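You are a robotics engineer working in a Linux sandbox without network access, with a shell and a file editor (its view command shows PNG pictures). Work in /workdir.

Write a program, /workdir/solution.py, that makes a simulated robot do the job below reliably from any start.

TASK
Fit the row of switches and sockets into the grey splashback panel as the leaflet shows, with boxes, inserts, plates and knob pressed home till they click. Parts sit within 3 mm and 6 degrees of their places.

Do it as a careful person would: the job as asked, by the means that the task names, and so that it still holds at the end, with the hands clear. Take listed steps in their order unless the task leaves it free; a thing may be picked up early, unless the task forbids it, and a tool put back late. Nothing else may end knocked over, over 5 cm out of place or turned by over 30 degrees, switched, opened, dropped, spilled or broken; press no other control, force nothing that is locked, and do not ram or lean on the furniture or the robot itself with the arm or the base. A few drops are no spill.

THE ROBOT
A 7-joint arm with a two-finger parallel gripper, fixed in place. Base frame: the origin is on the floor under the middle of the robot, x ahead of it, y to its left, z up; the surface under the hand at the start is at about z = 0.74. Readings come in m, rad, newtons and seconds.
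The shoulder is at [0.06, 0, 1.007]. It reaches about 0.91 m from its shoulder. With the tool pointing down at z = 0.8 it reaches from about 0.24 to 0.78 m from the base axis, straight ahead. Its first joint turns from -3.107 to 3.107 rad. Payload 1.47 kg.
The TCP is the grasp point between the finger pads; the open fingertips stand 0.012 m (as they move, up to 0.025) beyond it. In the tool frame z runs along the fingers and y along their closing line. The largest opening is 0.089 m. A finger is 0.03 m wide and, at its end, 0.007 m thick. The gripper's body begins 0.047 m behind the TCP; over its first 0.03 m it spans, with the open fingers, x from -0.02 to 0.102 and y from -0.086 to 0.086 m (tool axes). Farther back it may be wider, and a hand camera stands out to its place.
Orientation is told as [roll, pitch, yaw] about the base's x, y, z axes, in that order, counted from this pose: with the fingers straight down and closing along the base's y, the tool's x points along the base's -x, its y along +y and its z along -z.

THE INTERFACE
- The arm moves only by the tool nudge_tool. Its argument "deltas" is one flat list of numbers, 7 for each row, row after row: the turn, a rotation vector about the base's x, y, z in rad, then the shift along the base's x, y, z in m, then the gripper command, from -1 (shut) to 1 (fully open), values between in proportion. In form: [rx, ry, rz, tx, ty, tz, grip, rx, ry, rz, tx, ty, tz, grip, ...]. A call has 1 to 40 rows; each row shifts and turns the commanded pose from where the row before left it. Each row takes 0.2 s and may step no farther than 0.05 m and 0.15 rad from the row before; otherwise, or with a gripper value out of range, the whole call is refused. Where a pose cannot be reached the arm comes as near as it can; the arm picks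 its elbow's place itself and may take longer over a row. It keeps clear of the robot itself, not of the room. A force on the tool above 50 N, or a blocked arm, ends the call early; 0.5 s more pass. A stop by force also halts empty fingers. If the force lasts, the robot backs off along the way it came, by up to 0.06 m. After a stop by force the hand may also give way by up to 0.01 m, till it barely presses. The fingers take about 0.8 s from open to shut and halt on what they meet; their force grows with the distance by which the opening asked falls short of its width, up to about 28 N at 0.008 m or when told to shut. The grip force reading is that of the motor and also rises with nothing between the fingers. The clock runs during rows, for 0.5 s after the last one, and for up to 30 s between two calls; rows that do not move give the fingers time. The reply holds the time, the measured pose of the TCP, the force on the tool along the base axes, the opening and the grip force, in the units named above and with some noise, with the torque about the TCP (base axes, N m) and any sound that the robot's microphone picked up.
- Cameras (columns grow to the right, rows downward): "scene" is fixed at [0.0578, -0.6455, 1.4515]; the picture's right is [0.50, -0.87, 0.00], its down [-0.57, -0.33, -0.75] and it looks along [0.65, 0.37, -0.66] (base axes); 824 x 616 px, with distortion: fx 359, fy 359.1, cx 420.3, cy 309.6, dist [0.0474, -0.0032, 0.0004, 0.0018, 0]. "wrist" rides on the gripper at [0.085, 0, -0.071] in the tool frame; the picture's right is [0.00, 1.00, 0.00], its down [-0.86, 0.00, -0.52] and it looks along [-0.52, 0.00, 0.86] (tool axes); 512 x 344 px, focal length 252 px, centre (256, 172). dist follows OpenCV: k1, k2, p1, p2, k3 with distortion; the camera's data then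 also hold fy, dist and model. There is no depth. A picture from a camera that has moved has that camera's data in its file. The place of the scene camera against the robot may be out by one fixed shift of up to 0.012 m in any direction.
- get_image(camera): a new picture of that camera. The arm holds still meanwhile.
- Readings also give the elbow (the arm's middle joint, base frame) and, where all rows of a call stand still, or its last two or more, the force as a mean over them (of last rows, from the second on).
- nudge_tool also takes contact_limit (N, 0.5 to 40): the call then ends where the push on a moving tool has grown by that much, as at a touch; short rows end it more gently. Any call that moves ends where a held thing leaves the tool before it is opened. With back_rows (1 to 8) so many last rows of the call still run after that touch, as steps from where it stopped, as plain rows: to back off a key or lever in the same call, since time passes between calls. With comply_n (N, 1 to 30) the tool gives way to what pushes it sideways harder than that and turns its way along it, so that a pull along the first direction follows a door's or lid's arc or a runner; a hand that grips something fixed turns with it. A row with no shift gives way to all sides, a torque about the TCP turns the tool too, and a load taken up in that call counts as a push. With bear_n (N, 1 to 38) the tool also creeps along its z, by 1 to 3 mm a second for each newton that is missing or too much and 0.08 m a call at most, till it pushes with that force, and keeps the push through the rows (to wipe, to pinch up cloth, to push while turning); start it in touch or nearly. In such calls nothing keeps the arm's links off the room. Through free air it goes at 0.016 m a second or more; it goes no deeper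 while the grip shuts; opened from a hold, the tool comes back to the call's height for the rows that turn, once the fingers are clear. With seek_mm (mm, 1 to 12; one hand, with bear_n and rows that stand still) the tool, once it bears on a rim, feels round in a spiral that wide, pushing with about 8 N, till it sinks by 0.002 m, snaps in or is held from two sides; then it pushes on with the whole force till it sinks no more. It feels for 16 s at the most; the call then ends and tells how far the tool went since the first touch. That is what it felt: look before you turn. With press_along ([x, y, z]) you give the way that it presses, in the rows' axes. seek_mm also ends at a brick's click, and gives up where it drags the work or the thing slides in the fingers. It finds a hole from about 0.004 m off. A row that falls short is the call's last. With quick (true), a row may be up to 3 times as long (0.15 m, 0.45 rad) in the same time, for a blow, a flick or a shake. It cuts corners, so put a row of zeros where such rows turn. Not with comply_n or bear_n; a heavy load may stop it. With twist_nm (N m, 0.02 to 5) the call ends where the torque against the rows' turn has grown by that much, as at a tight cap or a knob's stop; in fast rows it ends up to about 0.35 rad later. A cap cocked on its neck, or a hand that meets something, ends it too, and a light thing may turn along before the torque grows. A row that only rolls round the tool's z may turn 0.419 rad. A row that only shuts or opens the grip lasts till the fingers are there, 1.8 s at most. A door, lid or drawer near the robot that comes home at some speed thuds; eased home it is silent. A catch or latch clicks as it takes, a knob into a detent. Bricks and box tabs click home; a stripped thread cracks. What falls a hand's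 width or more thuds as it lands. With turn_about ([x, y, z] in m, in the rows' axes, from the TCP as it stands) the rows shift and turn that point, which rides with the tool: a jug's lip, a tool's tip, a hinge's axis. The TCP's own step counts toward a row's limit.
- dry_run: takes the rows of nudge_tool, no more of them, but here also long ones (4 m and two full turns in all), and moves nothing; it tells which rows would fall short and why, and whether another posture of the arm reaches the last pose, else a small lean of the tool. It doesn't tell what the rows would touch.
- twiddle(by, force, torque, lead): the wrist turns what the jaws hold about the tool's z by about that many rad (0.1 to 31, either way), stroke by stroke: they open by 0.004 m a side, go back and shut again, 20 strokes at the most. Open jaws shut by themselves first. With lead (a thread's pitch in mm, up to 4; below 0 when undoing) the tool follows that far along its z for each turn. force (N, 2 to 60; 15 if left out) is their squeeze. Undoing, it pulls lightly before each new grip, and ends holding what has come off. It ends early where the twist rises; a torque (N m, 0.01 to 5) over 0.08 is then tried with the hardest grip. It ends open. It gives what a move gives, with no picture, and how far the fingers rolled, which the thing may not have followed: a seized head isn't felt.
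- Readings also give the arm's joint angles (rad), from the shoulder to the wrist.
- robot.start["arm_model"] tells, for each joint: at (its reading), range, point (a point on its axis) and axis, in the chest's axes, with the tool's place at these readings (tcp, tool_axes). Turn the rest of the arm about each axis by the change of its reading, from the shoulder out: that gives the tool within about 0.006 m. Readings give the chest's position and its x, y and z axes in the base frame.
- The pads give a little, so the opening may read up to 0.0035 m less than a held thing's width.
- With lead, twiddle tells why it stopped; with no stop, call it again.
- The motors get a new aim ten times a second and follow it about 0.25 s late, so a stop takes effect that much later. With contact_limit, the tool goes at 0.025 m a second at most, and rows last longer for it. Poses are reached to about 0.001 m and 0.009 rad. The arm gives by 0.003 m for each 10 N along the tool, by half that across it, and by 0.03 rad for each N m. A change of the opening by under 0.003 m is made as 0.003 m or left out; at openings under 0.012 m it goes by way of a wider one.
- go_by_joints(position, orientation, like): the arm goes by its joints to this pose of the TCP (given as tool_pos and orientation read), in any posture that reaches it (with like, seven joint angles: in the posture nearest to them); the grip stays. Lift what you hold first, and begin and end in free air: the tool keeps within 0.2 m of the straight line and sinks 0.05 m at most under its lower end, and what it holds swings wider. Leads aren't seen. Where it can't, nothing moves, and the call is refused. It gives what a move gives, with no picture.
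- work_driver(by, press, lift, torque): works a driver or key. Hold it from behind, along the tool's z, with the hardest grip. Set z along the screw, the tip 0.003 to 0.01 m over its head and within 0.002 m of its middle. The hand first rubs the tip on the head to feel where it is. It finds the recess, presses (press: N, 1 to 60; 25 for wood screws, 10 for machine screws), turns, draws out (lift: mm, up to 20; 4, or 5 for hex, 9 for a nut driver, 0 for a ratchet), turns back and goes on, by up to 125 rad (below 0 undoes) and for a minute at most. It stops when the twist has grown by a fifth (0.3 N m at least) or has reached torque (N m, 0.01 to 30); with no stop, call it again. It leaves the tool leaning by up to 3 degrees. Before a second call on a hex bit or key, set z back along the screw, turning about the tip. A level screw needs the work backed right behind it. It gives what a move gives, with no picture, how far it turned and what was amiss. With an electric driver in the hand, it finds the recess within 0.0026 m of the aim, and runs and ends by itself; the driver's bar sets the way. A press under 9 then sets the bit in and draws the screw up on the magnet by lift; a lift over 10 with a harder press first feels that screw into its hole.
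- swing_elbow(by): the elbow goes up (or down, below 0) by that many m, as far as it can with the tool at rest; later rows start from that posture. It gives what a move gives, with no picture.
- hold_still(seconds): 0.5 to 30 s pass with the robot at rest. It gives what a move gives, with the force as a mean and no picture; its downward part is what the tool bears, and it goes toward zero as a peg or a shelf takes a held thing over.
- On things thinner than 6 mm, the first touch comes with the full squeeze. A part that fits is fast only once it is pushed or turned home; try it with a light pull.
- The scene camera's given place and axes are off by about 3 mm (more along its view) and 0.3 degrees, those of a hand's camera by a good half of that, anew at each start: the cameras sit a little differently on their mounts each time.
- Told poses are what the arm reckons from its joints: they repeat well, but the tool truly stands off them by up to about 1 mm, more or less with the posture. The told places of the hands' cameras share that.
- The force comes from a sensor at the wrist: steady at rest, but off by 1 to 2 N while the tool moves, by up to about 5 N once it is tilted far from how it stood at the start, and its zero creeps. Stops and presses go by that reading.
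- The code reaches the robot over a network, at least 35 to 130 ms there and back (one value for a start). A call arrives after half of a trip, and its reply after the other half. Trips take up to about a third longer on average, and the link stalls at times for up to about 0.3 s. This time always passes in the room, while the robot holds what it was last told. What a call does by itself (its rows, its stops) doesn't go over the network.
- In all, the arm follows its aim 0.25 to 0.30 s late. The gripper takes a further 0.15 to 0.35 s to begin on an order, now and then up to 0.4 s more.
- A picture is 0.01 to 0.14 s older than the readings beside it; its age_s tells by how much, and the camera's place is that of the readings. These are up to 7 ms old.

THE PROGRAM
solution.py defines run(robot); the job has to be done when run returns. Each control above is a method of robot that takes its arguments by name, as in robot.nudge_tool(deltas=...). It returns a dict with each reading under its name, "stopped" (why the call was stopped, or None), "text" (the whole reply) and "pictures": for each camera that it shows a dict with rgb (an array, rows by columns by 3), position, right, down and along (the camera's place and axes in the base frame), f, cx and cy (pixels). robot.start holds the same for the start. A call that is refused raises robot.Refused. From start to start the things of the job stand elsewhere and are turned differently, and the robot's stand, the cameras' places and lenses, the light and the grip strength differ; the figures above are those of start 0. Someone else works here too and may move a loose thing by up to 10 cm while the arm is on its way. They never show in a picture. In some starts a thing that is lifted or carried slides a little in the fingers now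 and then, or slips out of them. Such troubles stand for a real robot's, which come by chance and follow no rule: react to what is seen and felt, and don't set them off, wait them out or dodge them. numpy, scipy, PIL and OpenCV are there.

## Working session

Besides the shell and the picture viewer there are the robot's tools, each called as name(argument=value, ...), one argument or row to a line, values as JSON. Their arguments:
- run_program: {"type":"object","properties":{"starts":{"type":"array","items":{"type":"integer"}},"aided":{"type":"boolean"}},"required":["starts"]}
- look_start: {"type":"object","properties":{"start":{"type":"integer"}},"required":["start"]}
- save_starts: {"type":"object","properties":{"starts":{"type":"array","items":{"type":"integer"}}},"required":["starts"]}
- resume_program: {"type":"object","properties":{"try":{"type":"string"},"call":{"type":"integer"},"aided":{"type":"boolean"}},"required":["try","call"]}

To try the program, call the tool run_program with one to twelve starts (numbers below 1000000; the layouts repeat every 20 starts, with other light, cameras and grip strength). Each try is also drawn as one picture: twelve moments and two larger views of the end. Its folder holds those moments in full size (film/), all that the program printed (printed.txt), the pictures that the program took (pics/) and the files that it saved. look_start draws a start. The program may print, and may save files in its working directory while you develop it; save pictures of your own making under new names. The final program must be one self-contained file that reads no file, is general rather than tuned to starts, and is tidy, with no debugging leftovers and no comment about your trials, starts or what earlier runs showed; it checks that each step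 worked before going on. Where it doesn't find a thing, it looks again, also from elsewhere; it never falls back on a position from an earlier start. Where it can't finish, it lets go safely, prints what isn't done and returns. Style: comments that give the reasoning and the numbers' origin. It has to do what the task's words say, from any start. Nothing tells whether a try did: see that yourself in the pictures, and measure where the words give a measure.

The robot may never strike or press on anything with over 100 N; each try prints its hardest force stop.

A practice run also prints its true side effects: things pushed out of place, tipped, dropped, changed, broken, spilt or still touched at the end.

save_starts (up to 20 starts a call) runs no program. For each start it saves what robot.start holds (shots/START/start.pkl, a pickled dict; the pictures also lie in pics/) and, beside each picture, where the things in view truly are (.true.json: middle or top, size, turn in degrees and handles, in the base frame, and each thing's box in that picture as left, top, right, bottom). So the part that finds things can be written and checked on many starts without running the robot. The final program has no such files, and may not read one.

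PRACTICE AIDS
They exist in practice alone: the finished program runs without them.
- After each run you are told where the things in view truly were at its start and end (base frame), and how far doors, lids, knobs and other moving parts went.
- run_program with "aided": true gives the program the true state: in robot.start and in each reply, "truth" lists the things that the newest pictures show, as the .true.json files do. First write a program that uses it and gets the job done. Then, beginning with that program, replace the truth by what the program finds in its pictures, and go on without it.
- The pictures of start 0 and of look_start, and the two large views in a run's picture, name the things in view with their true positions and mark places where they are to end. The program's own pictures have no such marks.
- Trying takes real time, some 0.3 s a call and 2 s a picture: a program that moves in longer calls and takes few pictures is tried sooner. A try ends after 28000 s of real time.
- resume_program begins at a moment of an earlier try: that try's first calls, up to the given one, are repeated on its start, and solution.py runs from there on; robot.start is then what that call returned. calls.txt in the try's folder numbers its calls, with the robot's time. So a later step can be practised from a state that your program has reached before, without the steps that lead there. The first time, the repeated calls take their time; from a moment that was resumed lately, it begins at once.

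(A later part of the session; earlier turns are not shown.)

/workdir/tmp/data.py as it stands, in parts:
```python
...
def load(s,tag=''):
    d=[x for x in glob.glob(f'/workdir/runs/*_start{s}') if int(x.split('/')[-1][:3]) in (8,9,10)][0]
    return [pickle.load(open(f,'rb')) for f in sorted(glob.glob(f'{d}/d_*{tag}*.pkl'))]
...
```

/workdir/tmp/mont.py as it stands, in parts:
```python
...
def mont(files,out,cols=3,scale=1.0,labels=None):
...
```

View /workdir/tmp/a.png

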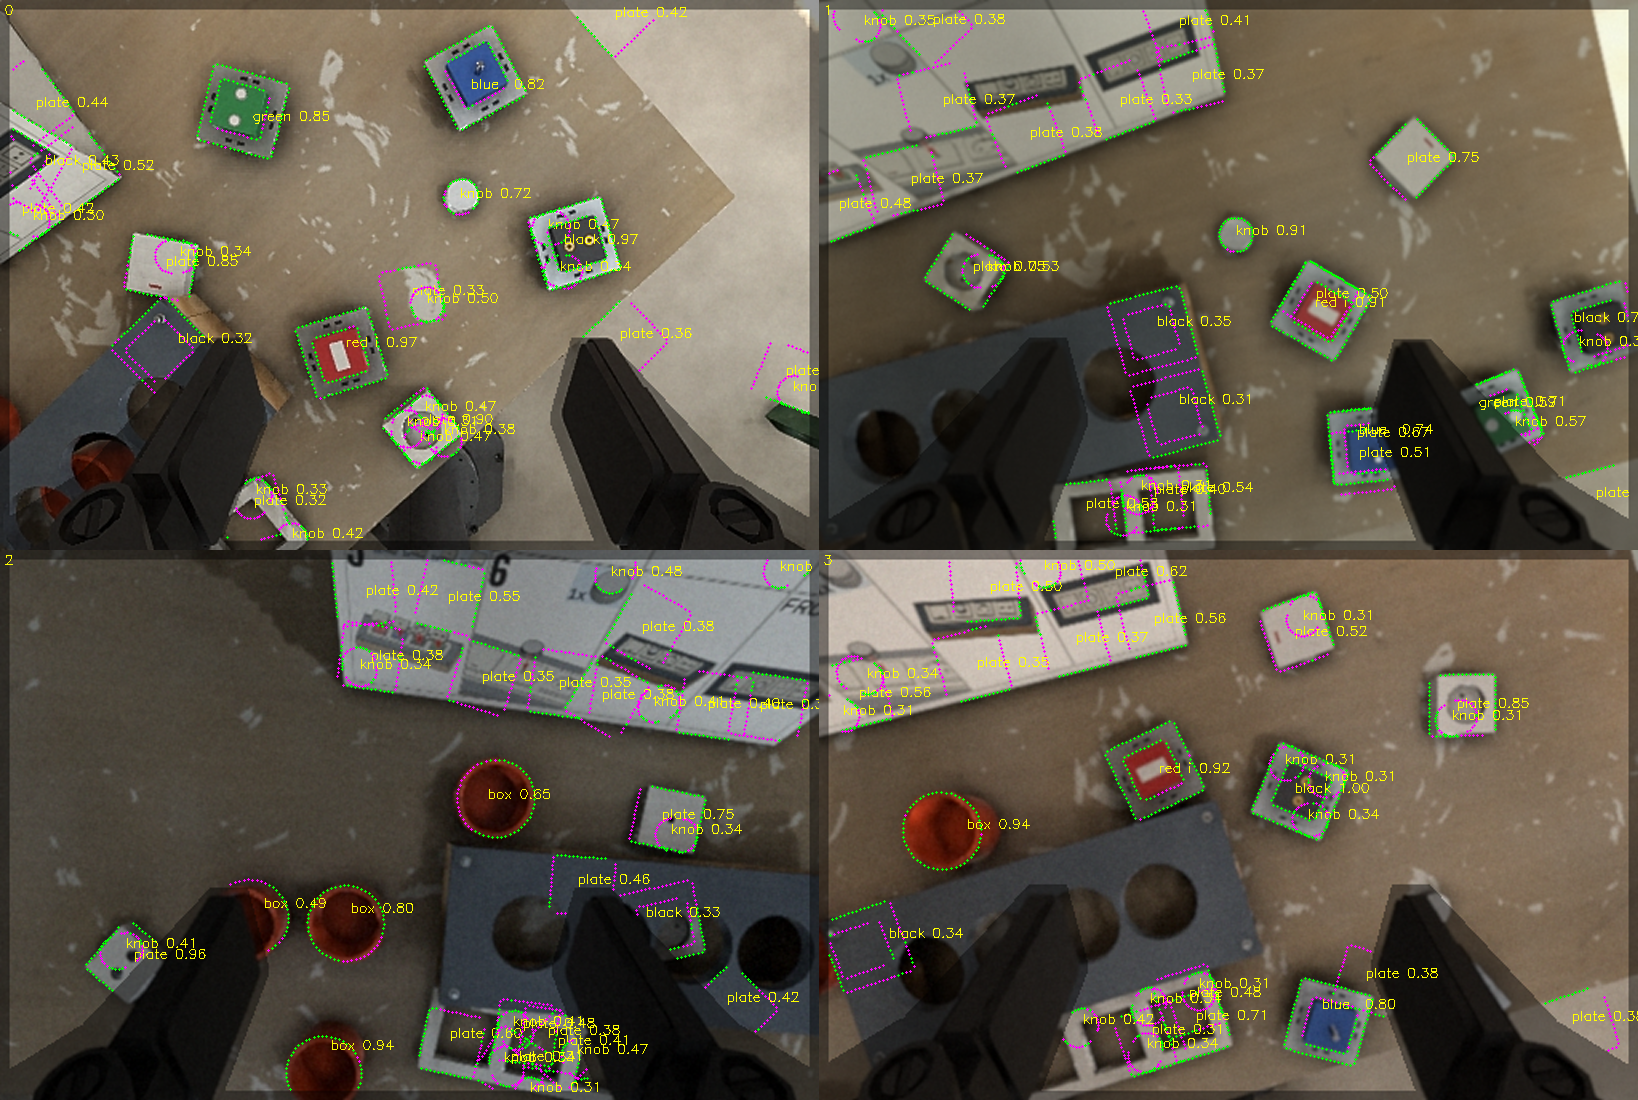

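```bash
cd /workdir && ls && ls src tmp && cat src/00_head.py src/10_arm.py
```

```text
pics
runs
shots
solution.py
src
start0
tmp
src:
00_head.py
10_arm.py
20_parts.py
30_vision.py

tmp:
a.png
b.png
collect.py
data.py
handfit.py
kin.py
lib0.py
m0.png
m1.png
m2.png
m3.png
m4.png
mont.py
t1.py
t_util.py
truth.py
"""Fit a row of four switches and sockets into the splashback panel, as its leaflet shows.

Everything is found with the hand camera.  The panel is fixed, so it is measured once, from
several sides, which also calibrates the camera's mount.  Each loose part is then looked at just
before it is gripped, measured again in the fingers above its place, lowered by feel, pressed
home and checked.  Lengths are in m, angles in rad, forces in N, all in the base frame unless
said otherwise.
"""
import cv2
import numpy as np
from scipy.optimize import least_squares
from scipy.spatial.transform import Rotation

UP = np.array([0.0, 0.0, 1.0])


def rot(vector):
    return Rotation.from_rotvec(vector).as_matrix()


def rot_z(angle):
    c, s = np.cos(angle), np.sin(angle)
    return np.array([[c, -s, 0.0], [s, c, 0.0], [0.0, 0.0, 1.0]])


def turn_between(R_from, R_to):
    return Rotation.from_matrix(R_to @ R_from.T).as_rotvec()


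def unit(angle):
    return np.array([np.cos(angle), np.sin(angle), 0.0])


def wrap(angle, period=2 * np.pi):
    return (angle + period / 2) % period - period / 2


def at_height(p, z):
    return np.array([p[0], p[1], z])


class Trouble(Exception):
    """A step did not come out as it should."""


# ---------------------------------------------------------------------------------------------
# The arm.  Link lengths are those of robot.start["arm_model"].
# ---------------------------------------------------------------------------------------------
SHOULDER = np.array([0.06, 0.0, 1.007])
ARM_LENGTH = 0.649          # shoulder to wrist joint with the elbow straight
HAND_LENGTH = 0.247         # wrist joint to TCP along the tool's z ...
HAND_OFFSET = 0.076         # ... and across it
TWIST_LIMIT = 2.9           # the last joint ends at 3.05 either way
MAX_OPENING = 0.0889
CAMERA_AT = np.array([0.085, 0.0, -0.071])
CAMERA_ALONG = np.array([-0.5176, 0.0, 0.8556])
ZERO_ORIENTATION = np.diag([-1.0, 1.0, -1.0])


def tool_axes(heading, lean=0.0, toward=None):
    """Fingers down with the camera on the `heading` side, their tips then swung by `lean`."""
    d = unit(heading if toward is None else toward)
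    return rot(lean * np.cross(d, UP)) @ rot_z(heading) @ np.diag([1.0, -1.0, -1.0])


def azimuth(p):
    return np.arctan2(p[1] - SHOULDER[1], p[0] - SHOULDER[0])


def radius(p):
    return np.hypot(p[0] - SHOULDER[0], p[1] - SHOULDER[1])


def to_polar(p, R):
    """A pose as azimuth, radius, height, lean (2) and twist: what is safe to interpolate,
    since the arm then swings round its stand and never winds its last joint past the end."""
    az = azimuth(p)
    local = rot_z(-az) @ R
    axis = np.cross(-UP, local[:, 2])
    lean = axis / np.sinc(np.arccos(np.clip(-local[2, 2], -1, 1)) / np.pi)
    x = rot(-lean) @ local[:, 0]
    return np.array([az, radius(p), p[2], lean[0], lean[1], np.arctan2(x[1], x[0])])


def from_polar(c):
    p = at_height(SHOULDER + c[1] * unit(c[0]), c[2])
    return p, rot_z(c[0]) @ rot([c[3], c[4], 0.0]) @ tool_axes(c[5])


def reachable(p, R, spare=0.008):
    wrist = p - HAND_LENGTH * R[:, 2] - SHOULDER
    along = wrist @ R[:, 2]
    across = np.linalg.norm(wrist - along * R[:, 2])
    return (np.hypot(along, across - HAND_OFFSET) < ARM_LENGTH - spare and radius(p) > 0.24
            and abs(to_polar(p, R)[5]) < TWIST_LIMIT)


def tip_length(opening):
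    """How far the fingertips stand beyond the TCP.  They ride on 55 mm links, which gives the
    told 12 mm when open and 25 mm near shut."""
    return np.sqrt(0.055 ** 2 - (opening / 2 - 0.009) ** 2) - 0.030


class Arm:
    """Moves to absolute poses.  The robot only takes steps, so the commanded pose is kept here."""

    def __init__(self, robot):
        self.robot = robot
        self.grip = 1.0
        self.clicked = False
        self.read(robot.start)
        self.aim = self.p, self.R

    def read(self, reply):
        self.reply = reply
        self.p = np.array(reply["tool_pos"])
        self.R = Rotation.from_euler("xyz", reply["orientation"]).as_matrix() @ ZERO_ORIENTATION
        self.opening = reply["opening"]
        self.force = np.array(reply["contact_force"])
        self.clicked |= "click" in reply["text"]

    def send(self, rows, **options):
        """Runs rows of (turn, shift); tells whether all of them ran."""
        for first in range(0, len(rows), 40):
            deltas = [float(x) for row in rows[first:first + 40] for x in (*row, self.grip)]
            self.read(self.robot.nudge_tool(deltas=deltas, **options))
            if self.reply["stopped"]:
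                self.aim = self.p, self.R
                return False
        return True

    def follow(self, poses, step=0.04, **options):
        rows = []
        for p, R in poses:
            shift, turn = p - self.aim[0], turn_between(self.aim[1], R)
            n = int(max(np.linalg.norm(shift) / step, np.linalg.norm(turn) / 0.14)) + 1
            rows += [np.r_[turn, shift] / n] * n
            self.aim = p, R
        return self.send(rows, **options)

    def line(self, p, R=None, **options):
        return self.follow([(p, self.aim[1] if R is None else R)], **options)

    def set_opening(self, opening):
        self.grip = float(np.clip(2 * opening / MAX_OPENING - 1, -1, 1))
        self.send([np.zeros(6)])

    def swing(self, stations):
        """Goes through polar poses (see to_polar) in steps short enough to keep to the arc."""
        poses, last = [], to_polar(*self.aim)
        for c in stations:
            change = np.abs(c - last)
            n = int(max(np.linalg.norm(change[:3] * [max(c[1], last[1]), 1, 1]) / 0.038,
                        (np.linalg.norm(change[3:5]) + abs((c - last)[[0, 5]].sum())) / 0.13)) + 1
            poses += [from_polar(last + (c - last) * k / n) for k in range(1, n + 1)]
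            last = c
        return self.follow(poses)

    def unwind(self, p):
        """Takes the plain posture at p: elbow up, camera outward, last joint in mid range."""
        R = tool_axes(azimuth(p))
        orientation = Rotation.from_matrix(R @ ZERO_ORIENTATION).as_euler("xyz")
        self.read(self.robot.go_by_joints(
            position=[float(x) for x in p], orientation=[float(x) for x in orientation],
            like=[float(azimuth(p)), 0.0, 0.0, 1.9, 0.0, 1.3, 0.0]))
        self.aim = p, R
```

```bash
cd /workdir && cat src/20_parts.py src/30_vision.py
```

```text
# ---------------------------------------------------------------------------------------------
# The parts.  Sizes are those of the kit (standard 71 mm pitch, 68 mm holes, 55 mm plates).
# A part's origin is the middle of its underside; fitted, its x runs along the row to the right.
# ---------------------------------------------------------------------------------------------
TABLE = 0.74
PANEL_HEIGHT = 0.057        # a 12 mm board on 45 mm battens
SLOTS = 0.071 * np.array([-1.5, -0.5, 0.5, 1.5])

# Mixes of R, G, B that are higher on a thing than round it.
WHITE, DARK = (0.0, 0.3, 0.7), (-0.3, -0.4, -0.3)
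RED, GREEN, BLUE = (1.0, -1.0, 0.0), (-1.0, 1.0, 0.0), (-1.0, 0.0, 1.0)
METAL = (-0.7, 0.0, 1.0)


class Outline:
    """The upright wall of a solid (or of a hole in it), as points with outward normals."""

    def __init__(self, half, foot, top, mix, hole=False, x=0.0, spacing=0.004):
        self.half, self.foot, self.top, self.mix, self.hole = half, foot, top, mix, hole
        if np.isscalar(half):
            angles = np.linspace(0, 2 * np.pi, max(int(2 * np.pi * half / spacing), 32), False)
            normals = np.c_[np.cos(angles), np.sin(angles)]
            points = half * normals
        else:
            points, normals = [], []
            for n in np.array([[1, 0], [0, 1], [-1, 0], [0, -1]]):
                t = n[::-1]
                length = abs(t @ half) - 0.003          # corners are blurred: keep off them
                for s in np.linspace(-length, length, int(2 * length / spacing) + 1):
                    points.append(n * half + s * t)
                    normals.append(n)
        self.points = np.c_[np.array(points) + [x, 0], np.zeros(len(points))]
        self.normals = np.c_[np.array(normals) * (-1 if hole else 1), np.zeros(len(points))]


class Kind:
    """What is known of a kind of part.  `half` is its radius or its half sides, `colour` the
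    class of its top, `repeats` the turn after which its outline is the same."""

    def __init__(self, name, half, height, colour, outlines):
        self.name, self.half, self.height = name, half, height
        self.colour, self.outlines = colour, outlines
        self.round = np.isscalar(half)
        self.repeats = np.pi / 2 if self.round or half[0] == half[1] else np.pi


def insert_kind(colour, mix):
    return Kind(colour + " insert", (0.035, 0.035), 0.035, colour,
                [Outline((0.021, 0.021), 0.026, 0.035, mix),
                 Outline((0.035, 0.035), 0.024, 0.026, METAL)])


PANEL = Kind("panel", (0.18, 0.07), PANEL_HEIGHT, "slate",
             [Outline((0.18, 0.07), 0.045, PANEL_HEIGHT, BLUE, spacing=0.008)]
             + [Outline(0.034, 0.045, PANEL_HEIGHT, BLUE, hole=True, x=x, spacing=0.006)
                for x in SLOTS])
BOX = Kind("box", 0.035, 0.0365, "orange", [Outline(0.035, 0.035, 0.0365, RED)])
INSERTS = {"red": insert_kind("red", RED), "blue": insert_kind("blue", BLUE),
           "black": insert_kind("black", DARK), "green": insert_kind("green", GREEN)}
FRAME = Kind("cover frame", (0.1475, 0.041), 0.012, "white",
             [Outline((0.1475, 0.041), 0.0, 0.012, WHITE, spacing=0.008)]
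             + [Outline((0.028, 0.028), 0.0, 0.012, WHITE, hole=True, x=x, spacing=0.008)
                for x in SLOTS])
PLATE = Kind("plate", (0.0275, 0.0275), 0.015, "white", [Outline((0.0275, 0.0275), 0, 0.015, WHITE)])
KNOB = Kind("knob", 0.016, 0.015, "white", [Outline(0.016, 0.0, 0.014, WHITE)])


class Thing:
    """A part of some kind at some pose."""

    def __init__(self, kind, p, R):
        self.kind, self.p, self.R = kind, np.array(p, float), R
        self.match = 0.0        # the share of its outline that the last picture bore out

    @property
    def yaw(self):
        return np.arctan2(self.R[1, 0], self.R[0, 0])

    def world(self, points):
        return self.p + np.asarray(points) @ self.R.T

    def local(self, points):
        return (np.asarray(points) - self.p) @ self.R

    def distance(self, points):
        """From points to the prism round this thing; below zero inside it."""
        q = self.local(points)
        if self.kind.round:
            flat = np.hypot(q[..., 0], q[..., 1]) - self.kind.half
        else:
            over = np.abs(q[..., :2]) - self.kind.half
            flat = np.linalg.norm(np.maximum(over, 0), axis=-1) + np.minimum(over.max(-1), 0)
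        above = q[..., 2] - self.kind.height
        return np.where(above > 0, np.hypot(np.maximum(flat, 0), above), flat)


# ---------------------------------------------------------------------------------------------
# Seeing.  Colour only proposes places; a part counts as found where its outline fits the edges.
# ---------------------------------------------------------------------------------------------
BENCH_TINT = np.array([1.13, 1.0, 0.84])    # the bench's colour where the white parts are neutral


def sample(image, uv):
    flat = np.asarray(uv, np.float32).reshape(-1, 2)
    pad = np.zeros((-len(flat) % 512, 2), np.float32)       # remap wants a modest 2-D map
    out = cv2.remap(image, np.vstack([flat, pad]).reshape(-1, 512, 2), None, cv2.INTER_LINEAR,
                    borderMode=cv2.BORDER_CONSTANT)
    return out.reshape(-1, *image.shape[2:])[:len(flat)].reshape(np.shape(uv)[:-1] + image.shape[2:])


def bench_colour(rgb):
    """The median of the brownish pixels."""
    pixels = cv2.GaussianBlur(rgb.astype(np.float32), (0, 0), 1.5)[::3, ::3].reshape(-1, 3) + 1
    warmth = pixels[:, 0] / pixels[:, 2]
    brown = (warmth > 1.17) & (warmth < 1.8) & (pixels[:, 1] > 30) & (pixels[:, 1] > pixels[:, 2])
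    return np.median(pixels[brown] if brown.sum() > 200 else pixels, axis=0)


class View:
    """A picture of the hand camera, with the camera's pose and the fingers masked out."""

    def __init__(self, picture, tool, opening, gains=1.0, mount=np.zeros(6)):
        self.picture = picture
        self.f, self.centre = picture["f"], np.array([picture["cx"], picture["cy"]])
        self.set_mount(mount)
        rgb = picture["rgb"].astype(np.float32) * np.float32(gains)
        self.rgb = cv2.GaussianBlur(rgb / np.float32(bench_colour(rgb)[1]), (0, 0), 0.7)
        self.level = cv2.GaussianBlur(self.rgb.mean(2), (0, 0), 3) + 0.15
        self.mixes = {}
        clear = np.zeros(rgb.shape[:2], np.uint8)
        clear[3:-3, 3:-3] = 1
        half, tip = opening / 2, tip_length(opening)
        pad = [(half, tip), (half + 0.007, tip), (half, tip - 0.04), (half + 0.015, tip - 0.04)]
        link = [(half - 0.002, tip - 0.038), (half + 0.015, tip - 0.038), (half + 0.04, -0.055),
                (max(half - 0.02, 0), -0.055)]
        for side in (-1, 1):
            for profile in (pad, link):
                corners = np.array([(x, side * y, z) for y, z in profile for x in (-0.015, 0.015)])
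                uv = self.project(tool[0] + corners @ tool[1].T)
                cv2.fillConvexPoly(clear, cv2.convexHull(np.round(uv).astype(np.int32)), 0)
        self.clear = cv2.erode(clear, np.ones((7, 7), np.uint8)).astype(np.float32)

    def set_mount(self, mount):
        """Corrects the told pose by a shift and a turn in the camera's own axes."""
        axes = np.array([self.picture[k] for k in ("right", "down", "along")]).T
        self.at = self.picture["position"] + axes @ mount[:3]
        self.axes = axes @ rot(mount[3:])

    def project(self, points):
        q = (points - self.at) @ self.axes
        return self.centre + self.f * q[..., :2] / np.maximum(q[..., 2:], 1e-3)

    def slopes(self, points):
        """Pixels moved per metre of each point's shift: an array (..., 2, 3)."""
        q = (points - self.at) @ self.axes
        depth = np.maximum(q[..., 2], 1e-3)[..., None, None]
        return self.f / depth * (self.axes.T[:2] - q[..., :2, None] / depth * self.axes.T[2])

    def sees(self, points, screens=()):
        seen = sample(self.clear, self.project(points)) > 0.9
        for screen in screens:
            rise = (screen.p[2] + screen.kind.height - points[..., 2]) / (self.at[2] - points[..., 2])
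            for share in (0.33, 0.66, 0.98):
                on_ray = points + (share * rise)[..., None] * (self.at - points)
                seen &= (rise < 0) | (screen.distance(on_ray) > 0.001)
        return seen

    def mix(self, weights):
        """A colour mix and its gradient, the latter relative to the brightness thereabouts."""
        if weights not in self.mixes:
            image = self.rgb @ np.float32(weights)
            soft = cv2.GaussianBlur(image, (0, 0), 0.9)
            gradient = np.dstack([cv2.Sobel(soft, -1, 1, 0), cv2.Sobel(soft, -1, 0, 1)])
            self.mixes[weights] = image, gradient / (8 * self.level[..., None])
        return self.mixes[weights]

    def colour_class(self, name):
        """1 where a pixel has that colour.  The bounds lie about midway between the classes."""
        r, g, b = np.moveaxis(cv2.GaussianBlur(self.rgb, (0, 0), 1.0) + 0.03, 2, 0)
        neutral = (b > 0.87 * r) & (b < 1.2 * r)
        found = {"orange": (r > 1.9 * g) & (b < 0.72 * g + 0.03),
                 "red": (r > 1.6 * g) & (b > 0.75 * g),
                 "blue": (b > 1.8 * r) & (b > 1.3 * g),
                 "green": (g > 1.35 * r) & (g > 1.15 * b),
                 "black": neutral & (g < 0.85),
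                 "white": neutral & (g > 0.9),
                 "slate": (b > 1.12 * r) & (b < 1.7 * r)}[name]
        return found * self.clear

    def rim(self, thing, outline):
        """The outline as seen from here: a wall that faces the camera ends the thing's colour
        at its foot, any other at its top.  Gives the points, which of them to trust, and the
        outward normals in the picture."""
        normals = outline.normals @ thing.R.T
        points = thing.world(outline.points + outline.top * UP)
        sight = self.at - points
        facing = np.sum(normals * sight, 1)
        points = points - np.outer(facing > 0, (outline.top - outline.foot) * thing.R[:, 2])
        trusted = np.ones(len(points), bool)
        if outline.hole and np.isscalar(outline.half):      # there the near rim hides the foot
            trusted = (facing < 0) | (facing > 0.5 * np.linalg.norm(sight[:, :2], axis=1))
        slopes = self.slopes(points)
        along = np.einsum("nij,nj->ni", slopes, np.cross(thing.R[:, 2], normals))
        across = along[:, ::-1] * [1, -1] / np.linalg.norm(along, axis=1)[:, None]
        across *= np.sign(np.einsum("ni,nij,nj->n", across, slopes, normals))[:, None]
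        return points, trusted, across

    def edges(self, thing, reach, screens=()):
        """For each visible outline point: the point, the pixels it moves outward per metre, the
        way to the nearest strong edge (within about `reach` pixels) and that edge's strength."""
        found = []
        steps = np.arange(-reach - 1.5, reach + 1.6, 0.5)
        for outline in thing.kind.outlines:
            points, trusted, across = self.rim(thing, outline)
            keep = trusted & self.sees(points, screens)
            if not keep.any():
                continue
            points, across = points[keep], across[keep]
            uv = self.project(points)
            grid = uv[:, None] + steps[None, :, None] * across[:, None]
            side = across[:, None, ::-1] * [1, -1]
            profile = sum(sample(self.mix(outline.mix)[0], grid + s * side) for s in (-1, 0, 1)) / 3
            drop = (profile[:, :-2] - profile[:, 2:]) / sample(self.level, uv)[:, None]
            inner = drop[:, 1:-1]
            peaks = (inner >= drop[:, :-2]) & (inner >= drop[:, 2:])
            k = np.argmax(inner * peaks * np.exp(-0.5 * (steps[2:-2] / reach) ** 2), axis=1)
            rows = np.arange(len(k))
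            before, best, after = (drop[rows, k + i] for i in range(3))
            shift = np.clip(0.5 * (before - after) / np.minimum(before - 2 * best + after, -1e-6), -1, 1)
            found.append((points, np.einsum("ni,nij->nj", across, self.slopes(points)),
                          steps[2:-2][k] + 0.5 * shift, best * peaks[rows, k]))
        if not found:
            return np.zeros((0, 3)), np.zeros((0, 3)), np.zeros(0), np.zeros(0)
        return [np.concatenate(column) for column in zip(*found)]

    def fit(self, thing, freedom=None, screens=(), reaches=(4, 3, 2, 1.5, 1.5)):
        """Moves the thing onto the edges.  `freedom` is how far it may plausibly be off along
        and about its own axes; by default it lies flat at its height."""
        if freedom is None:
            freedom = (0.01, 0.01, 0, 0, 0, 0 if thing.kind.round else 0.2)
        freedom, moved = np.array(freedom), np.zeros(6)
        for reach in reaches:
            points, slopes, gaps, strengths = self.edges(thing, reach, screens)
            A = np.c_[slopes @ thing.R, np.cross(points - thing.p, slopes) @ thing.R] * freedom
            step = np.zeros(6)
            for _ in range(4):
                weights = edge_weights(gaps - A @ step, strengths, reach)
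                step = np.linalg.solve(A.T * weights @ A + np.eye(6), A.T * weights @ gaps - moved)
            moved += step
            thing.p = thing.p + thing.R @ (freedom * step)[:3]
            thing.R = thing.R @ rot((freedom * step)[3:])
        total = sum(len(outline.points) for outline in thing.kind.outlines)
        good = (np.abs(gaps - A @ step) < 0.8) & (strengths > 0.025)
        thing.visible = len(gaps) / total
        thing.match = good.sum() / max(len(gaps), 0.6 * total)
        return thing

    def place_near(self, kind, p, yaws, span, screens=()):
        """The best pose of a flat-lying part within `span` of p, by the gradient on its outline."""
        cell = max(1.3 * np.linalg.norm(p - self.at) / self.f, span / 14)
        ticks = np.arange(-span, span + cell / 2, cell)
        shifts = np.stack(np.meshgrid(ticks, ticks, [0.0]), -1).reshape(-1, 3)
        best, best_score = None, -np.inf
        for yaw in yaws:
            thing, score = Thing(kind, p, rot_z(yaw)), 0.0
            for outline in kind.outlines:
                points, trusted, across = self.rim(thing, outline)
                uv = self.project(points + shifts[:, None])
                gradient = sample(self.mix(outline.mix)[1], uv)
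                drop = -np.sum(gradient * across, -1)
                vote = drop * np.abs(drop) / (np.sum(gradient ** 2, -1) + 0.03 ** 2)
                score = score + (vote * sample(self.clear, uv)) @ (trusted & self.sees(points, screens))
            if score.max() > best_score:
                best, best_score = Thing(kind, p + shifts[score.argmax()], thing.R), score.max()
        return best

    def proposals(self, kind, centre, span, z):
        """Places round `centre` where a patch of the kind's colour and size lies, best first."""
        cell = 0.002
        ticks = np.arange(-span, span, cell)
        ground = np.stack(np.meshgrid(centre[0] + ticks, centre[1] + ticks, [z]), -1)[:, :, 0]
        uv = self.project(ground + kind.height * UP)
        patch, seen = sample(self.colour_class(kind.colour), uv), sample(self.clear, uv)
        outline = kind.outlines[0]
        size = np.min(outline.half) / cell
        y, x = np.mgrid[-int(2 * size):int(2 * size) + 1, -int(2 * size):int(2 * size) + 1]
        disc = np.float32(np.hypot(x, y) <= size)
        ring = np.float32((np.hypot(x, y) > 1.45 * size) & (np.hypot(x, y) < 2 * size))
        score = (cv2.filter2D(patch, -1, disc) / np.maximum(cv2.filter2D(seen, -1, disc), 0.7 * disc.sum())
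                 - 0.7 * cv2.filter2D(patch, -1, ring / ring.sum()))
        score = cv2.GaussianBlur(score, (0, 0), 2)
        peaks = (score > 0.3) & (score >= cv2.dilate(score, np.ones((15, 15), np.uint8)))
        return ground[peaks][np.argsort(-score[peaks])][:25]

    def find(self, kind, centre, span, z, screens=()):
        """All the parts of a kind that lie flat at height z round `centre`, best first."""
        yaws = [0.0] if kind.round else np.arange(0, kind.repeats, 0.1)
        things = []
        for p in self.proposals(kind, centre, span, z):
            thing = self.fit(self.place_near(kind, p, yaws, 0.014, screens), screens=screens)
            if thing.match > 0.3 and all(np.linalg.norm(thing.p - t.p) > 0.01 for t in things):
                things.append(thing)
        return sorted(things, key=lambda t: -t.match)


def edge_weights(gaps, strengths, reach):
    """One over the variance (0.4 pixels each) for clear edges, less for faint and stray ones."""
    return np.clip(strengths / 0.05, 0, 1) ** 2 / 0.4 ** 2 / (1 + (gaps / (0.35 * reach)) ** 2) ** 2
```

```bash
cd /workdir && cat tmp/t_util.py tmp/data.py tmp/mont.py tmp/truth.py tmp/t1.py tmp/collect.py; nproc; free -g
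```

```text
import sys,glob
sys.path.insert(0,'/workdir/tmp')
import data
from mont import mont
for f in sorted(glob.glob('/workdir/src/[0-8]*.py')): exec(compile(open(f).read(),f,'exec'))
np.set_printoptions(precision=2,suppress=True,linewidth=200)
def toolof(rep): return np.array(rep['tool_pos']),Rotation.from_euler('xyz',rep['orientation']).as_matrix()@ZERO_ORIENTATION
def gains_of(s):
    c=np.median([bench_colour(r['pic']['rgb']) for r in data.load(s,'survey')],0)
    return BENCH_TINT/(c/c[1])
def views(s,tag,mount=np.zeros(6)):
    g=gains_of(s); out=[]
    for r in data.load(s,tag):
        v=View(r['pic'],toolof(r['reply']),r['reply']['opening'],g,mount); v.rec=r; out.append(v)
    return out
def draw(v,things,scale=2,screens=()):
    im=np.clip(v.picture['rgb'][:,:,::-1]*(0.6+0.4*v.clear[...,None]),0,255).astype(np.uint8)
    im=cv2.resize(im,None,fx=scale,fy=scale,interpolation=cv2.INTER_CUBIC)
    for t in things:
        P,g,r,s=v.edges(t,1.5,screens)
        for p,rr,ss in zip(v.project(P),r,s):
            c=(0,255,0) if abs(rr)<.8 and ss>.025 else (255,0,255)
            cv2.circle(im,tuple(np.round((p+0.5)*scale-0.5).astype(int)),1,c,-1)
        cv2.putText(im,'%s %.2f'%(t.kind.name[:5],t.match),tuple((v.project(t.p)*scale).astype(int)),0,0.45,(0,255,255),1)
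    return im
def kind_of(n):
    if 'box' in n: return BOX
    if 'insert' in n: return INSERTS[n.split()[0]]
    if 'plate' in n: return PLATE
    if 'knob' in n: return KNOB
    if 'frame' in n: return FRAME
import glob,pickle,numpy as np
def starts(): return list(range(100,120))
def load(s,tag=''):
    d=[x for x in glob.glob(f'/workdir/runs/*_start{s}') if int(x.split('/')[-1][:3]) in (8,9,10)][0]
    return [pickle.load(open(f,'rb')) for f in sorted(glob.glob(f'{d}/d_*{tag}*.pkl'))]
def truth(s):
    T=[]
    for r in load(s,'survey')+load(s,'leaf'):
        for t in r['truth']:
            if not any(u['name']==t['name'] and np.linalg.norm(np.subtract(u['centre'],t['centre']))<.02 for u in T): T.append(t)
    return T
import sys,cv2,numpy as np
def mont(files,out,cols=3,scale=1.0,labels=None):
    ims=[cv2.imread(f) if isinstance(f,str) else f for f in files]
    ims=[cv2.resize(i,None,fx=scale,fy=scale,interpolation=cv2.INTER_CUBIC if scale>1 else cv2.INTER_AREA) for i in ims]
    h=max(i.shape[0] for i in ims); w=max(i.shape[1] for i in ims)
    rows=(len(ims)+cols-1)//cols
    M=np.zeros((rows*h,cols*w,3),np.uint8)
    for k,i in enumerate(ims):
        if i.ndim==2: i=cv2.cvtColor(i,cv2.COLOR_GRAY2BGR)
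        y,x=k//cols*h,k%cols*w
        M[y:y+i.shape[0],x:x+i.shape[1]]=i
        l=labels[k] if labels else (files[k].split('/')[-1][:-4] if isinstance(files[k],str) else str(k))
        cv2.putText(M,l,(x+4,y+14),0,0.45,(0,255,255),1)
    cv2.imwrite(out,M)
if __name__=='__main__':
    mont(sys.argv[4:],sys.argv[1],int(sys.argv[2]),float(sys.argv[3]))
import json,numpy as np
def load(s):
    T=[]
    for c in ('scene','wrist'):
        for t in json.load(open(f'/workdir/shots/{s}/pics/000_{c}.true.json'))['things']:
            if not any(u['name']==t['name'] and np.allclose(u['centre'],t['centre']) for u in T): T.append(t)
    return T
exec(open('/workdir/tmp/t_util.py').read())
import time
ims=[]
for s,k in ((100,0),(117,1),(113,3),(105,1)):
    v=views(s,'survey')[k]; t0=time.time()
    c=v.at+0*UP; T=[]
    for kind in (BOX,PLATE,KNOB,*INSERTS.values()): T+=v.find(kind,c,0.45,TABLE)
    print(time.time()-t0)
    ims.append(draw(v,T,1.6))
mont(ims,'/workdir/tmp/a.png',2,1)
"""Fit a row of four switches and sockets into the splashback panel, as its leaflet shows.

Everything is found with the hand camera.  The panel is fixed, so it is measured once, from
several sides, which also calibrates the camera's mount.  Each loose part is then looked at just
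before it is gripped, measured again in the fingers above its place, lowered by feel, pressed
home and checked.  Lengths are in m, angles in rad, forces in N, all in the base frame unless
said otherwise.
"""
import cv2
import numpy as np
from scipy.optimize import least_squares
from scipy.spatial.transform import Rotation

UP = np.array([0.0, 0.0, 1.0])


def rot(vector):
    return Rotation.from_rotvec(vector).as_matrix()


def rot_z(angle):
    c, s = np.cos(angle), np.sin(angle)
    return np.array([[c, -s, 0.0], [s, c, 0.0], [0.0, 0.0, 1.0]])


def turn_between(R_from, R_to):
    return Rotation.from_matrix(R_to @ R_from.T).as_rotvec()


def unit(angle):
    return np.array([np.cos(angle), np.sin(angle), 0.0])


def wrap(angle, period=2 * np.pi):
    return (angle + period / 2) % period - period / 2


def at_height(p, z):
    return np.array([p[0], p[1], z])


class Trouble(Exception):
    """A step did not come out as it should."""


# ---------------------------------------------------------------------------------------------
# The arm.  Link lengths are those of robot.start["arm_model"].
# ---------------------------------------------------------------------------------------------
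SHOULDER = np.array([0.06, 0.0, 1.007])
ARM_LENGTH = 0.649          # shoulder to wrist joint with the elbow straight
HAND_LENGTH = 0.247         # wrist joint to TCP along the tool's z ...
HAND_OFFSET = 0.076         # ... and across it
TWIST_LIMIT = 2.9           # the last joint ends at 3.05 either way
MAX_OPENING = 0.0889
CAMERA_AT = np.array([0.085, 0.0, -0.071])
CAMERA_ALONG = np.array([-0.5176, 0.0, 0.8556])
ZERO_ORIENTATION = np.diag([-1.0, 1.0, -1.0])


def tool_axes(heading, lean=0.0, toward=None):
    """Fingers down with the camera on the `heading` side, their tips then swung by `lean`."""
    d = unit(heading if toward is None else toward)
    return rot(lean * np.cross(d, UP)) @ rot_z(heading) @ np.diag([1.0, -1.0, -1.0])


def azimuth(p):
    return np.arctan2(p[1] - SHOULDER[1], p[0] - SHOULDER[0])


def radius(p):
    return np.hypot(p[0] - SHOULDER[0], p[1] - SHOULDER[1])


def to_polar(p, R):
    """A pose as azimuth, radius, height, lean (2) and twist: what is safe to interpolate,
    since the arm then swings round its stand and never winds its last joint past the end."""
    az = azimuth(p)
    local = rot_z(-az) @ R
    axis = np.cross(-UP, local[:, 2])
    lean = axis / np.sinc(np.arccos(np.clip(-local[2, 2], -1, 1)) / np.pi)
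    x = rot(-lean) @ local[:, 0]
    return np.array([az, radius(p), p[2], lean[0], lean[1], np.arctan2(x[1], x[0])])


def from_polar(c):
    p = at_height(SHOULDER + c[1] * unit(c[0]), c[2])
    return p, rot_z(c[0]) @ rot([c[3], c[4], 0.0]) @ tool_axes(c[5])


def reachable(p, R, spare=0.008):
    wrist = p - HAND_LENGTH * R[:, 2] - SHOULDER
    along = wrist @ R[:, 2]
    across = np.linalg.norm(wrist - along * R[:, 2])
    return (np.hypot(along, across - HAND_OFFSET) < ARM_LENGTH - spare and radius(p) > 0.24
            and abs(to_polar(p, R)[5]) < TWIST_LIMIT)


def tip_length(opening):
    """How far the fingertips stand beyond the TCP.  They ride on 55 mm links, which gives the
    told 12 mm when open and 25 mm near shut."""
    return np.sqrt(0.055 ** 2 - (opening / 2 - 0.009) ** 2) - 0.030


class Arm:
    """Moves to absolute poses.  The robot only takes steps, so the commanded pose is kept here."""

    def __init__(self, robot):
        self.robot = robot
        self.grip = 1.0
        self.clicked = False
        self.read(robot.start)
        self.aim = self.p, self.R

    def read(self, reply):
        self.reply = reply
        self.p = np.array(reply["tool_pos"])
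        self.R = Rotation.from_euler("xyz", reply["orientation"]).as_matrix() @ ZERO_ORIENTATION
        self.opening = reply["opening"]
        self.force = np.array(reply["contact_force"])
        self.clicked |= "click" in reply["text"]

    def send(self, rows, **options):
        """Runs rows of (turn, shift); tells whether all of them ran."""
        for first in range(0, len(rows), 40):
            deltas = [float(x) for row in rows[first:first + 40] for x in (*row, self.grip)]
            self.read(self.robot.nudge_tool(deltas=deltas, **options))
            if self.reply["stopped"]:
                self.aim = self.p, self.R
                return False
        return True

    def follow(self, poses, step=0.04, **options):
        rows = []
        for p, R in poses:
            shift, turn = p - self.aim[0], turn_between(self.aim[1], R)
            n = int(max(np.linalg.norm(shift) / step, np.linalg.norm(turn) / 0.14)) + 1
            rows += [np.r_[turn, shift] / n] * n
            self.aim = p, R
        return self.send(rows, **options)

    def line(self, p, R=None, **options):
        return self.follow([(p, self.aim[1] if R is None else R)], **options)

    def set_opening(self, opening):
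        self.grip = float(np.clip(2 * opening / MAX_OPENING - 1, -1, 1))
        self.send([np.zeros(6)])

    def swing(self, stations):
        """Goes through polar poses (see to_polar) in steps short enough to keep to the arc."""
        poses, last = [], to_polar(*self.aim)
        for c in stations:
            change = np.abs(c - last)
            n = int(max(np.linalg.norm(change[:3] * [max(c[1], last[1]), 1, 1]) / 0.038,
                        (np.linalg.norm(change[3:5]) + abs((c - last)[[0, 5]].sum())) / 0.13)) + 1
            poses += [from_polar(last + (c - last) * k / n) for k in range(1, n + 1)]
            last = c
        return self.follow(poses)

    def unwind(self, p):
        """Takes the plain posture at p: elbow up, camera outward, last joint in mid range."""
        R = tool_axes(azimuth(p))
        orientation = Rotation.from_matrix(R @ ZERO_ORIENTATION).as_euler("xyz")
        self.read(self.robot.go_by_joints(
            position=[float(x) for x in p], orientation=[float(x) for x in orientation],
            like=[float(azimuth(p)), 0.0, 0.0, 1.9, 0.0, 1.3, 0.0]))
        self.aim = p, R


import pickle
def run(robot):
    a=Arm(robot); n=[0]
    def snap(tag):
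        r=robot.get_image(camera='wrist'); n[0]+=1
        pickle.dump(dict(pic=r['pictures']['wrist'],truth=r['truth'],reply={k:v for k,v in a.reply.items() if k not in('truth','pictures')},tag=tag),open(f'd_{n[0]:02d}_{tag}.pkl','wb'))
        if a.reply['stopped']: print(tag,a.reply['stopped'])
        return r
    T=robot.start['truth']
    fr=[t for t in T if t['name']=='cover frame'][0]
    h=wrap(np.radians(fr['yaw'])+np.pi/2-0.4,np.pi)+0.4
    c=np.array(fr['centre'])+0.125*unit(h)
    a.line(at_height(a.p,1.08))
    a.unwind(at_height(SHOULDER+0.45*unit(azimuth(a.p)),1.08))
    az=azimuth(c); leaf=None
    for k in (-2,-1,0,1,2):
        a.swing([np.array([az+0.4*k,0.52,1.04,0,-0.5,0])]); r=snap('survey')
        for t in r['truth']:
            if t['name']=='leaflet': leaf=t
        T=[t for t in r['truth']] if len(r['truth'])>=len(T) else T
    if leaf:
        lh=wrap(np.radians(leaf['yaw'])+np.pi/2-0.4,np.pi)+0.4
        L=np.array(leaf['centre'])-0.022*unit(lh)
        # camera outward, hand nearly level
        R=tool_axes(lh,1.25); p=L+[0,0,0.03]-R@CAMERA_ALONG*0.33-R@CAMERA_AT
        a.swing([to_polar(p,R)]); snap('leaf')
    for dh,lean,d in ((0,0.0,0.27),(1.57,0,0.27),(2.7,0,0.27),(-1.57,0,0.27),(0,0.35,0.25),(0,0,0.2)):
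        R=tool_axes(h+dh,lean); p=at_height(c,0.797)-R@CAMERA_ALONG*d-R@CAMERA_AT
        if reachable(p,R): a.swing([to_polar(p,R)]); snap('cal')
    rng=np.random.default_rng(int(abs(a.p[0])*1e4))
    for i in rng.permutation(len(T))[:7]:
        t=T[i]
        if t['name']=='leaflet': continue
        p=at_height(t['centre'],0.86)
        if leaf and (p-L)@unit(lh)>-0.14 and abs((p-L)@unit(lh+np.pi/2))<0.32: hd=azimuth(p)+rng.choice([-1,1])*rng.uniform(1.7,2.7)
        else: hd=azimuth(p)+rng.uniform(-2,2)
        for lean in (0,0.2,0.4,0.6):
            R=tool_axes(hd,lean,azimuth(p)); q=at_height(p,0.76)-0.1*R[:,2]
            if reachable(q,R,0.015): break
        else: continue
        s=to_polar(*a.aim); e=to_polar(q,R); s1=s.copy(); e1=e.copy()
        s1[1]=min(s[1],0.58); e1[1]=min(e[1],0.58); s1[2]=e1[2]=0.95
        a.swing([s1,e1,e]); snap('hover_'+t['name'].replace(' ','_'))
    s=to_polar(*a.aim); s[1]=min(s[1],0.58); s[2]=0.95; a.swing([s])
2
               total        used        free      shared  buff/cache   available
Mem:               3           0           3           0           0           3
Swap:              0           0           0
```

View /workdir/start0/pics/000_scene.png

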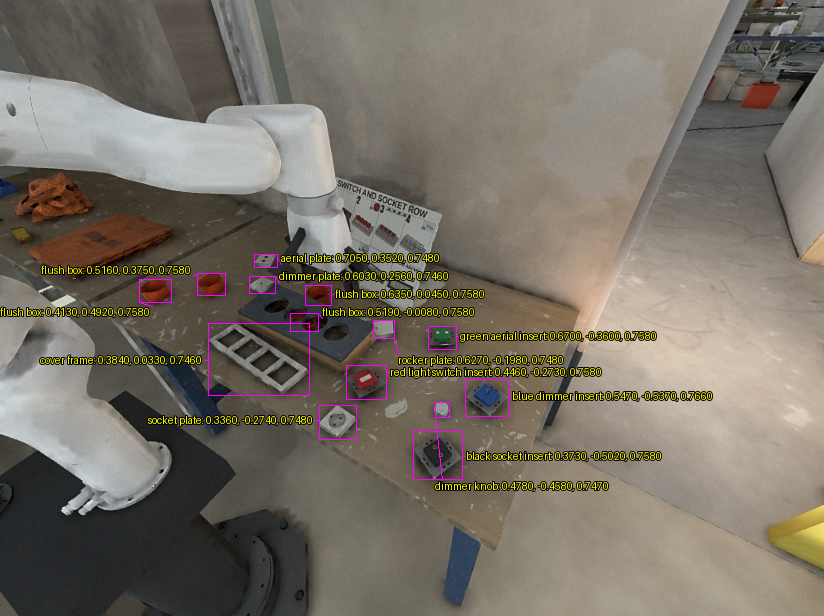

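```bash
cd /workdir && ls runs runs/008_start100 runs/005_start16 runs/006_start16 start0 start0/pics && cat start0/pics/000_scene.true.json | head -c 3000
```

```text
runs:
002_start1
003_start1
004_start13
005_start16
006_start16
007_start15
008_start100
008_start101
009_start102
009_start103
009_start104
009_start105
009_start106
009_start107
009_start108
009_start109
009_start110
010_start111
010_start112
010_start113
010_start114
010_start115
010_start116
010_start117
010_start118
010_start119

runs/005_start16:
calls.txt
film
film.png
pics
printed.txt
snap_001_red_top.pkl
snap_002_blue_top.pkl
snap_003_black_top.pkl
snap_004_green_top.pkl
snap_005_socketplate_top.pkl
snap_006_rocker_top.pkl
snap_007_knob_top.pkl
snap_008_dimmerplate_top.pkl
snap_009_aerialplate_top.pkl
snap_010_box_top.pkl
snap_011_box_side.pkl
snap_012_blue_side.pkl
snap_013_green_side.pkl
snap_014_rocker_side.pkl
snap_015_knob_side.pkl
snap_016_panel_side.pkl
solution.py

runs/006_start16:
calls.txt
film
film.png
pics
printed.txt
snap_001_cal.pkl
snap_002_cal.pkl
snap_003_cal.pkl
snap_004_cal.pkl
snap_005_cal.pkl
snap_006_cal.pkl
snap_007_cal.pkl
snap_008_cal.pkl
snap_009_cal.pkl
snap_010_cal.pkl
snap_011_frame.pkl
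snap_012_frame.pkl
snap_013_shut.pkl
snap_014_open-0.80.pkl
snap_015_open-0.50.pkl
snap_016_open0.00.pkl
snap_017_open0.25.pkl
snap_018_open0.50.pkl
snap_019_open0.75.pkl
snap_020_open1.00.pkl
solution.py

runs/008_start100:
calls.txt
d_01_survey.pkl
d_02_survey.pkl
d_03_survey.pkl
d_04_survey.pkl
d_05_survey.pkl
d_06_leaf.pkl
d_07_cal.pkl
d_08_cal.pkl
d_09_cal.pkl
d_10_cal.pkl
d_11_cal.pkl
d_12_cal.pkl
d_13_hover_rocker_plate.pkl
d_14_hover_dimmer_plate.pkl
d_15_hover_cover_frame.pkl
d_16_hover_flush_box.pkl
d_17_hover_red_light_switch_insert.pkl
d_18_hover_black_socket_insert.pkl
d_19_hover_green_aerial_insert.pkl
film
film.png
pics
printed.txt
solution.py

start0:
pics

start0/pics:
000_scene.json
000_scene.png
000_wrist.json
000_wrist.pngcat: start0/pics/000_scene.true.json: No such file or directory
```

```bash
cd /workdir && cat > tmp/t2.py <<'EOF'
import pickle,glob,sys,numpy as np,cv2
sys.path.insert(0,'/workdir/tmp')
from mont import mont
ims=[];labs=[]
for f in sorted(glob.glob('runs/005_start16/snap_*.pkl')):
    r=pickle.load(open(f,'rb'))
    pic=r['pic'] if 'pic' in r else r['pictures']['wrist']
    im=pic['rgb'][:,:,::-1]
    ims.append(im[90:290,136:376].copy()); labs.append(f.split('/')[-1][9:-4])
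mont(ims,'tmp/a.png',4,1.7,labs)
print(r.keys())
EOF
python3 tmp/t2.py
```

```text
dict_keys(['stopped', 'text', 'taken', 'truth', 'pictures'])
```

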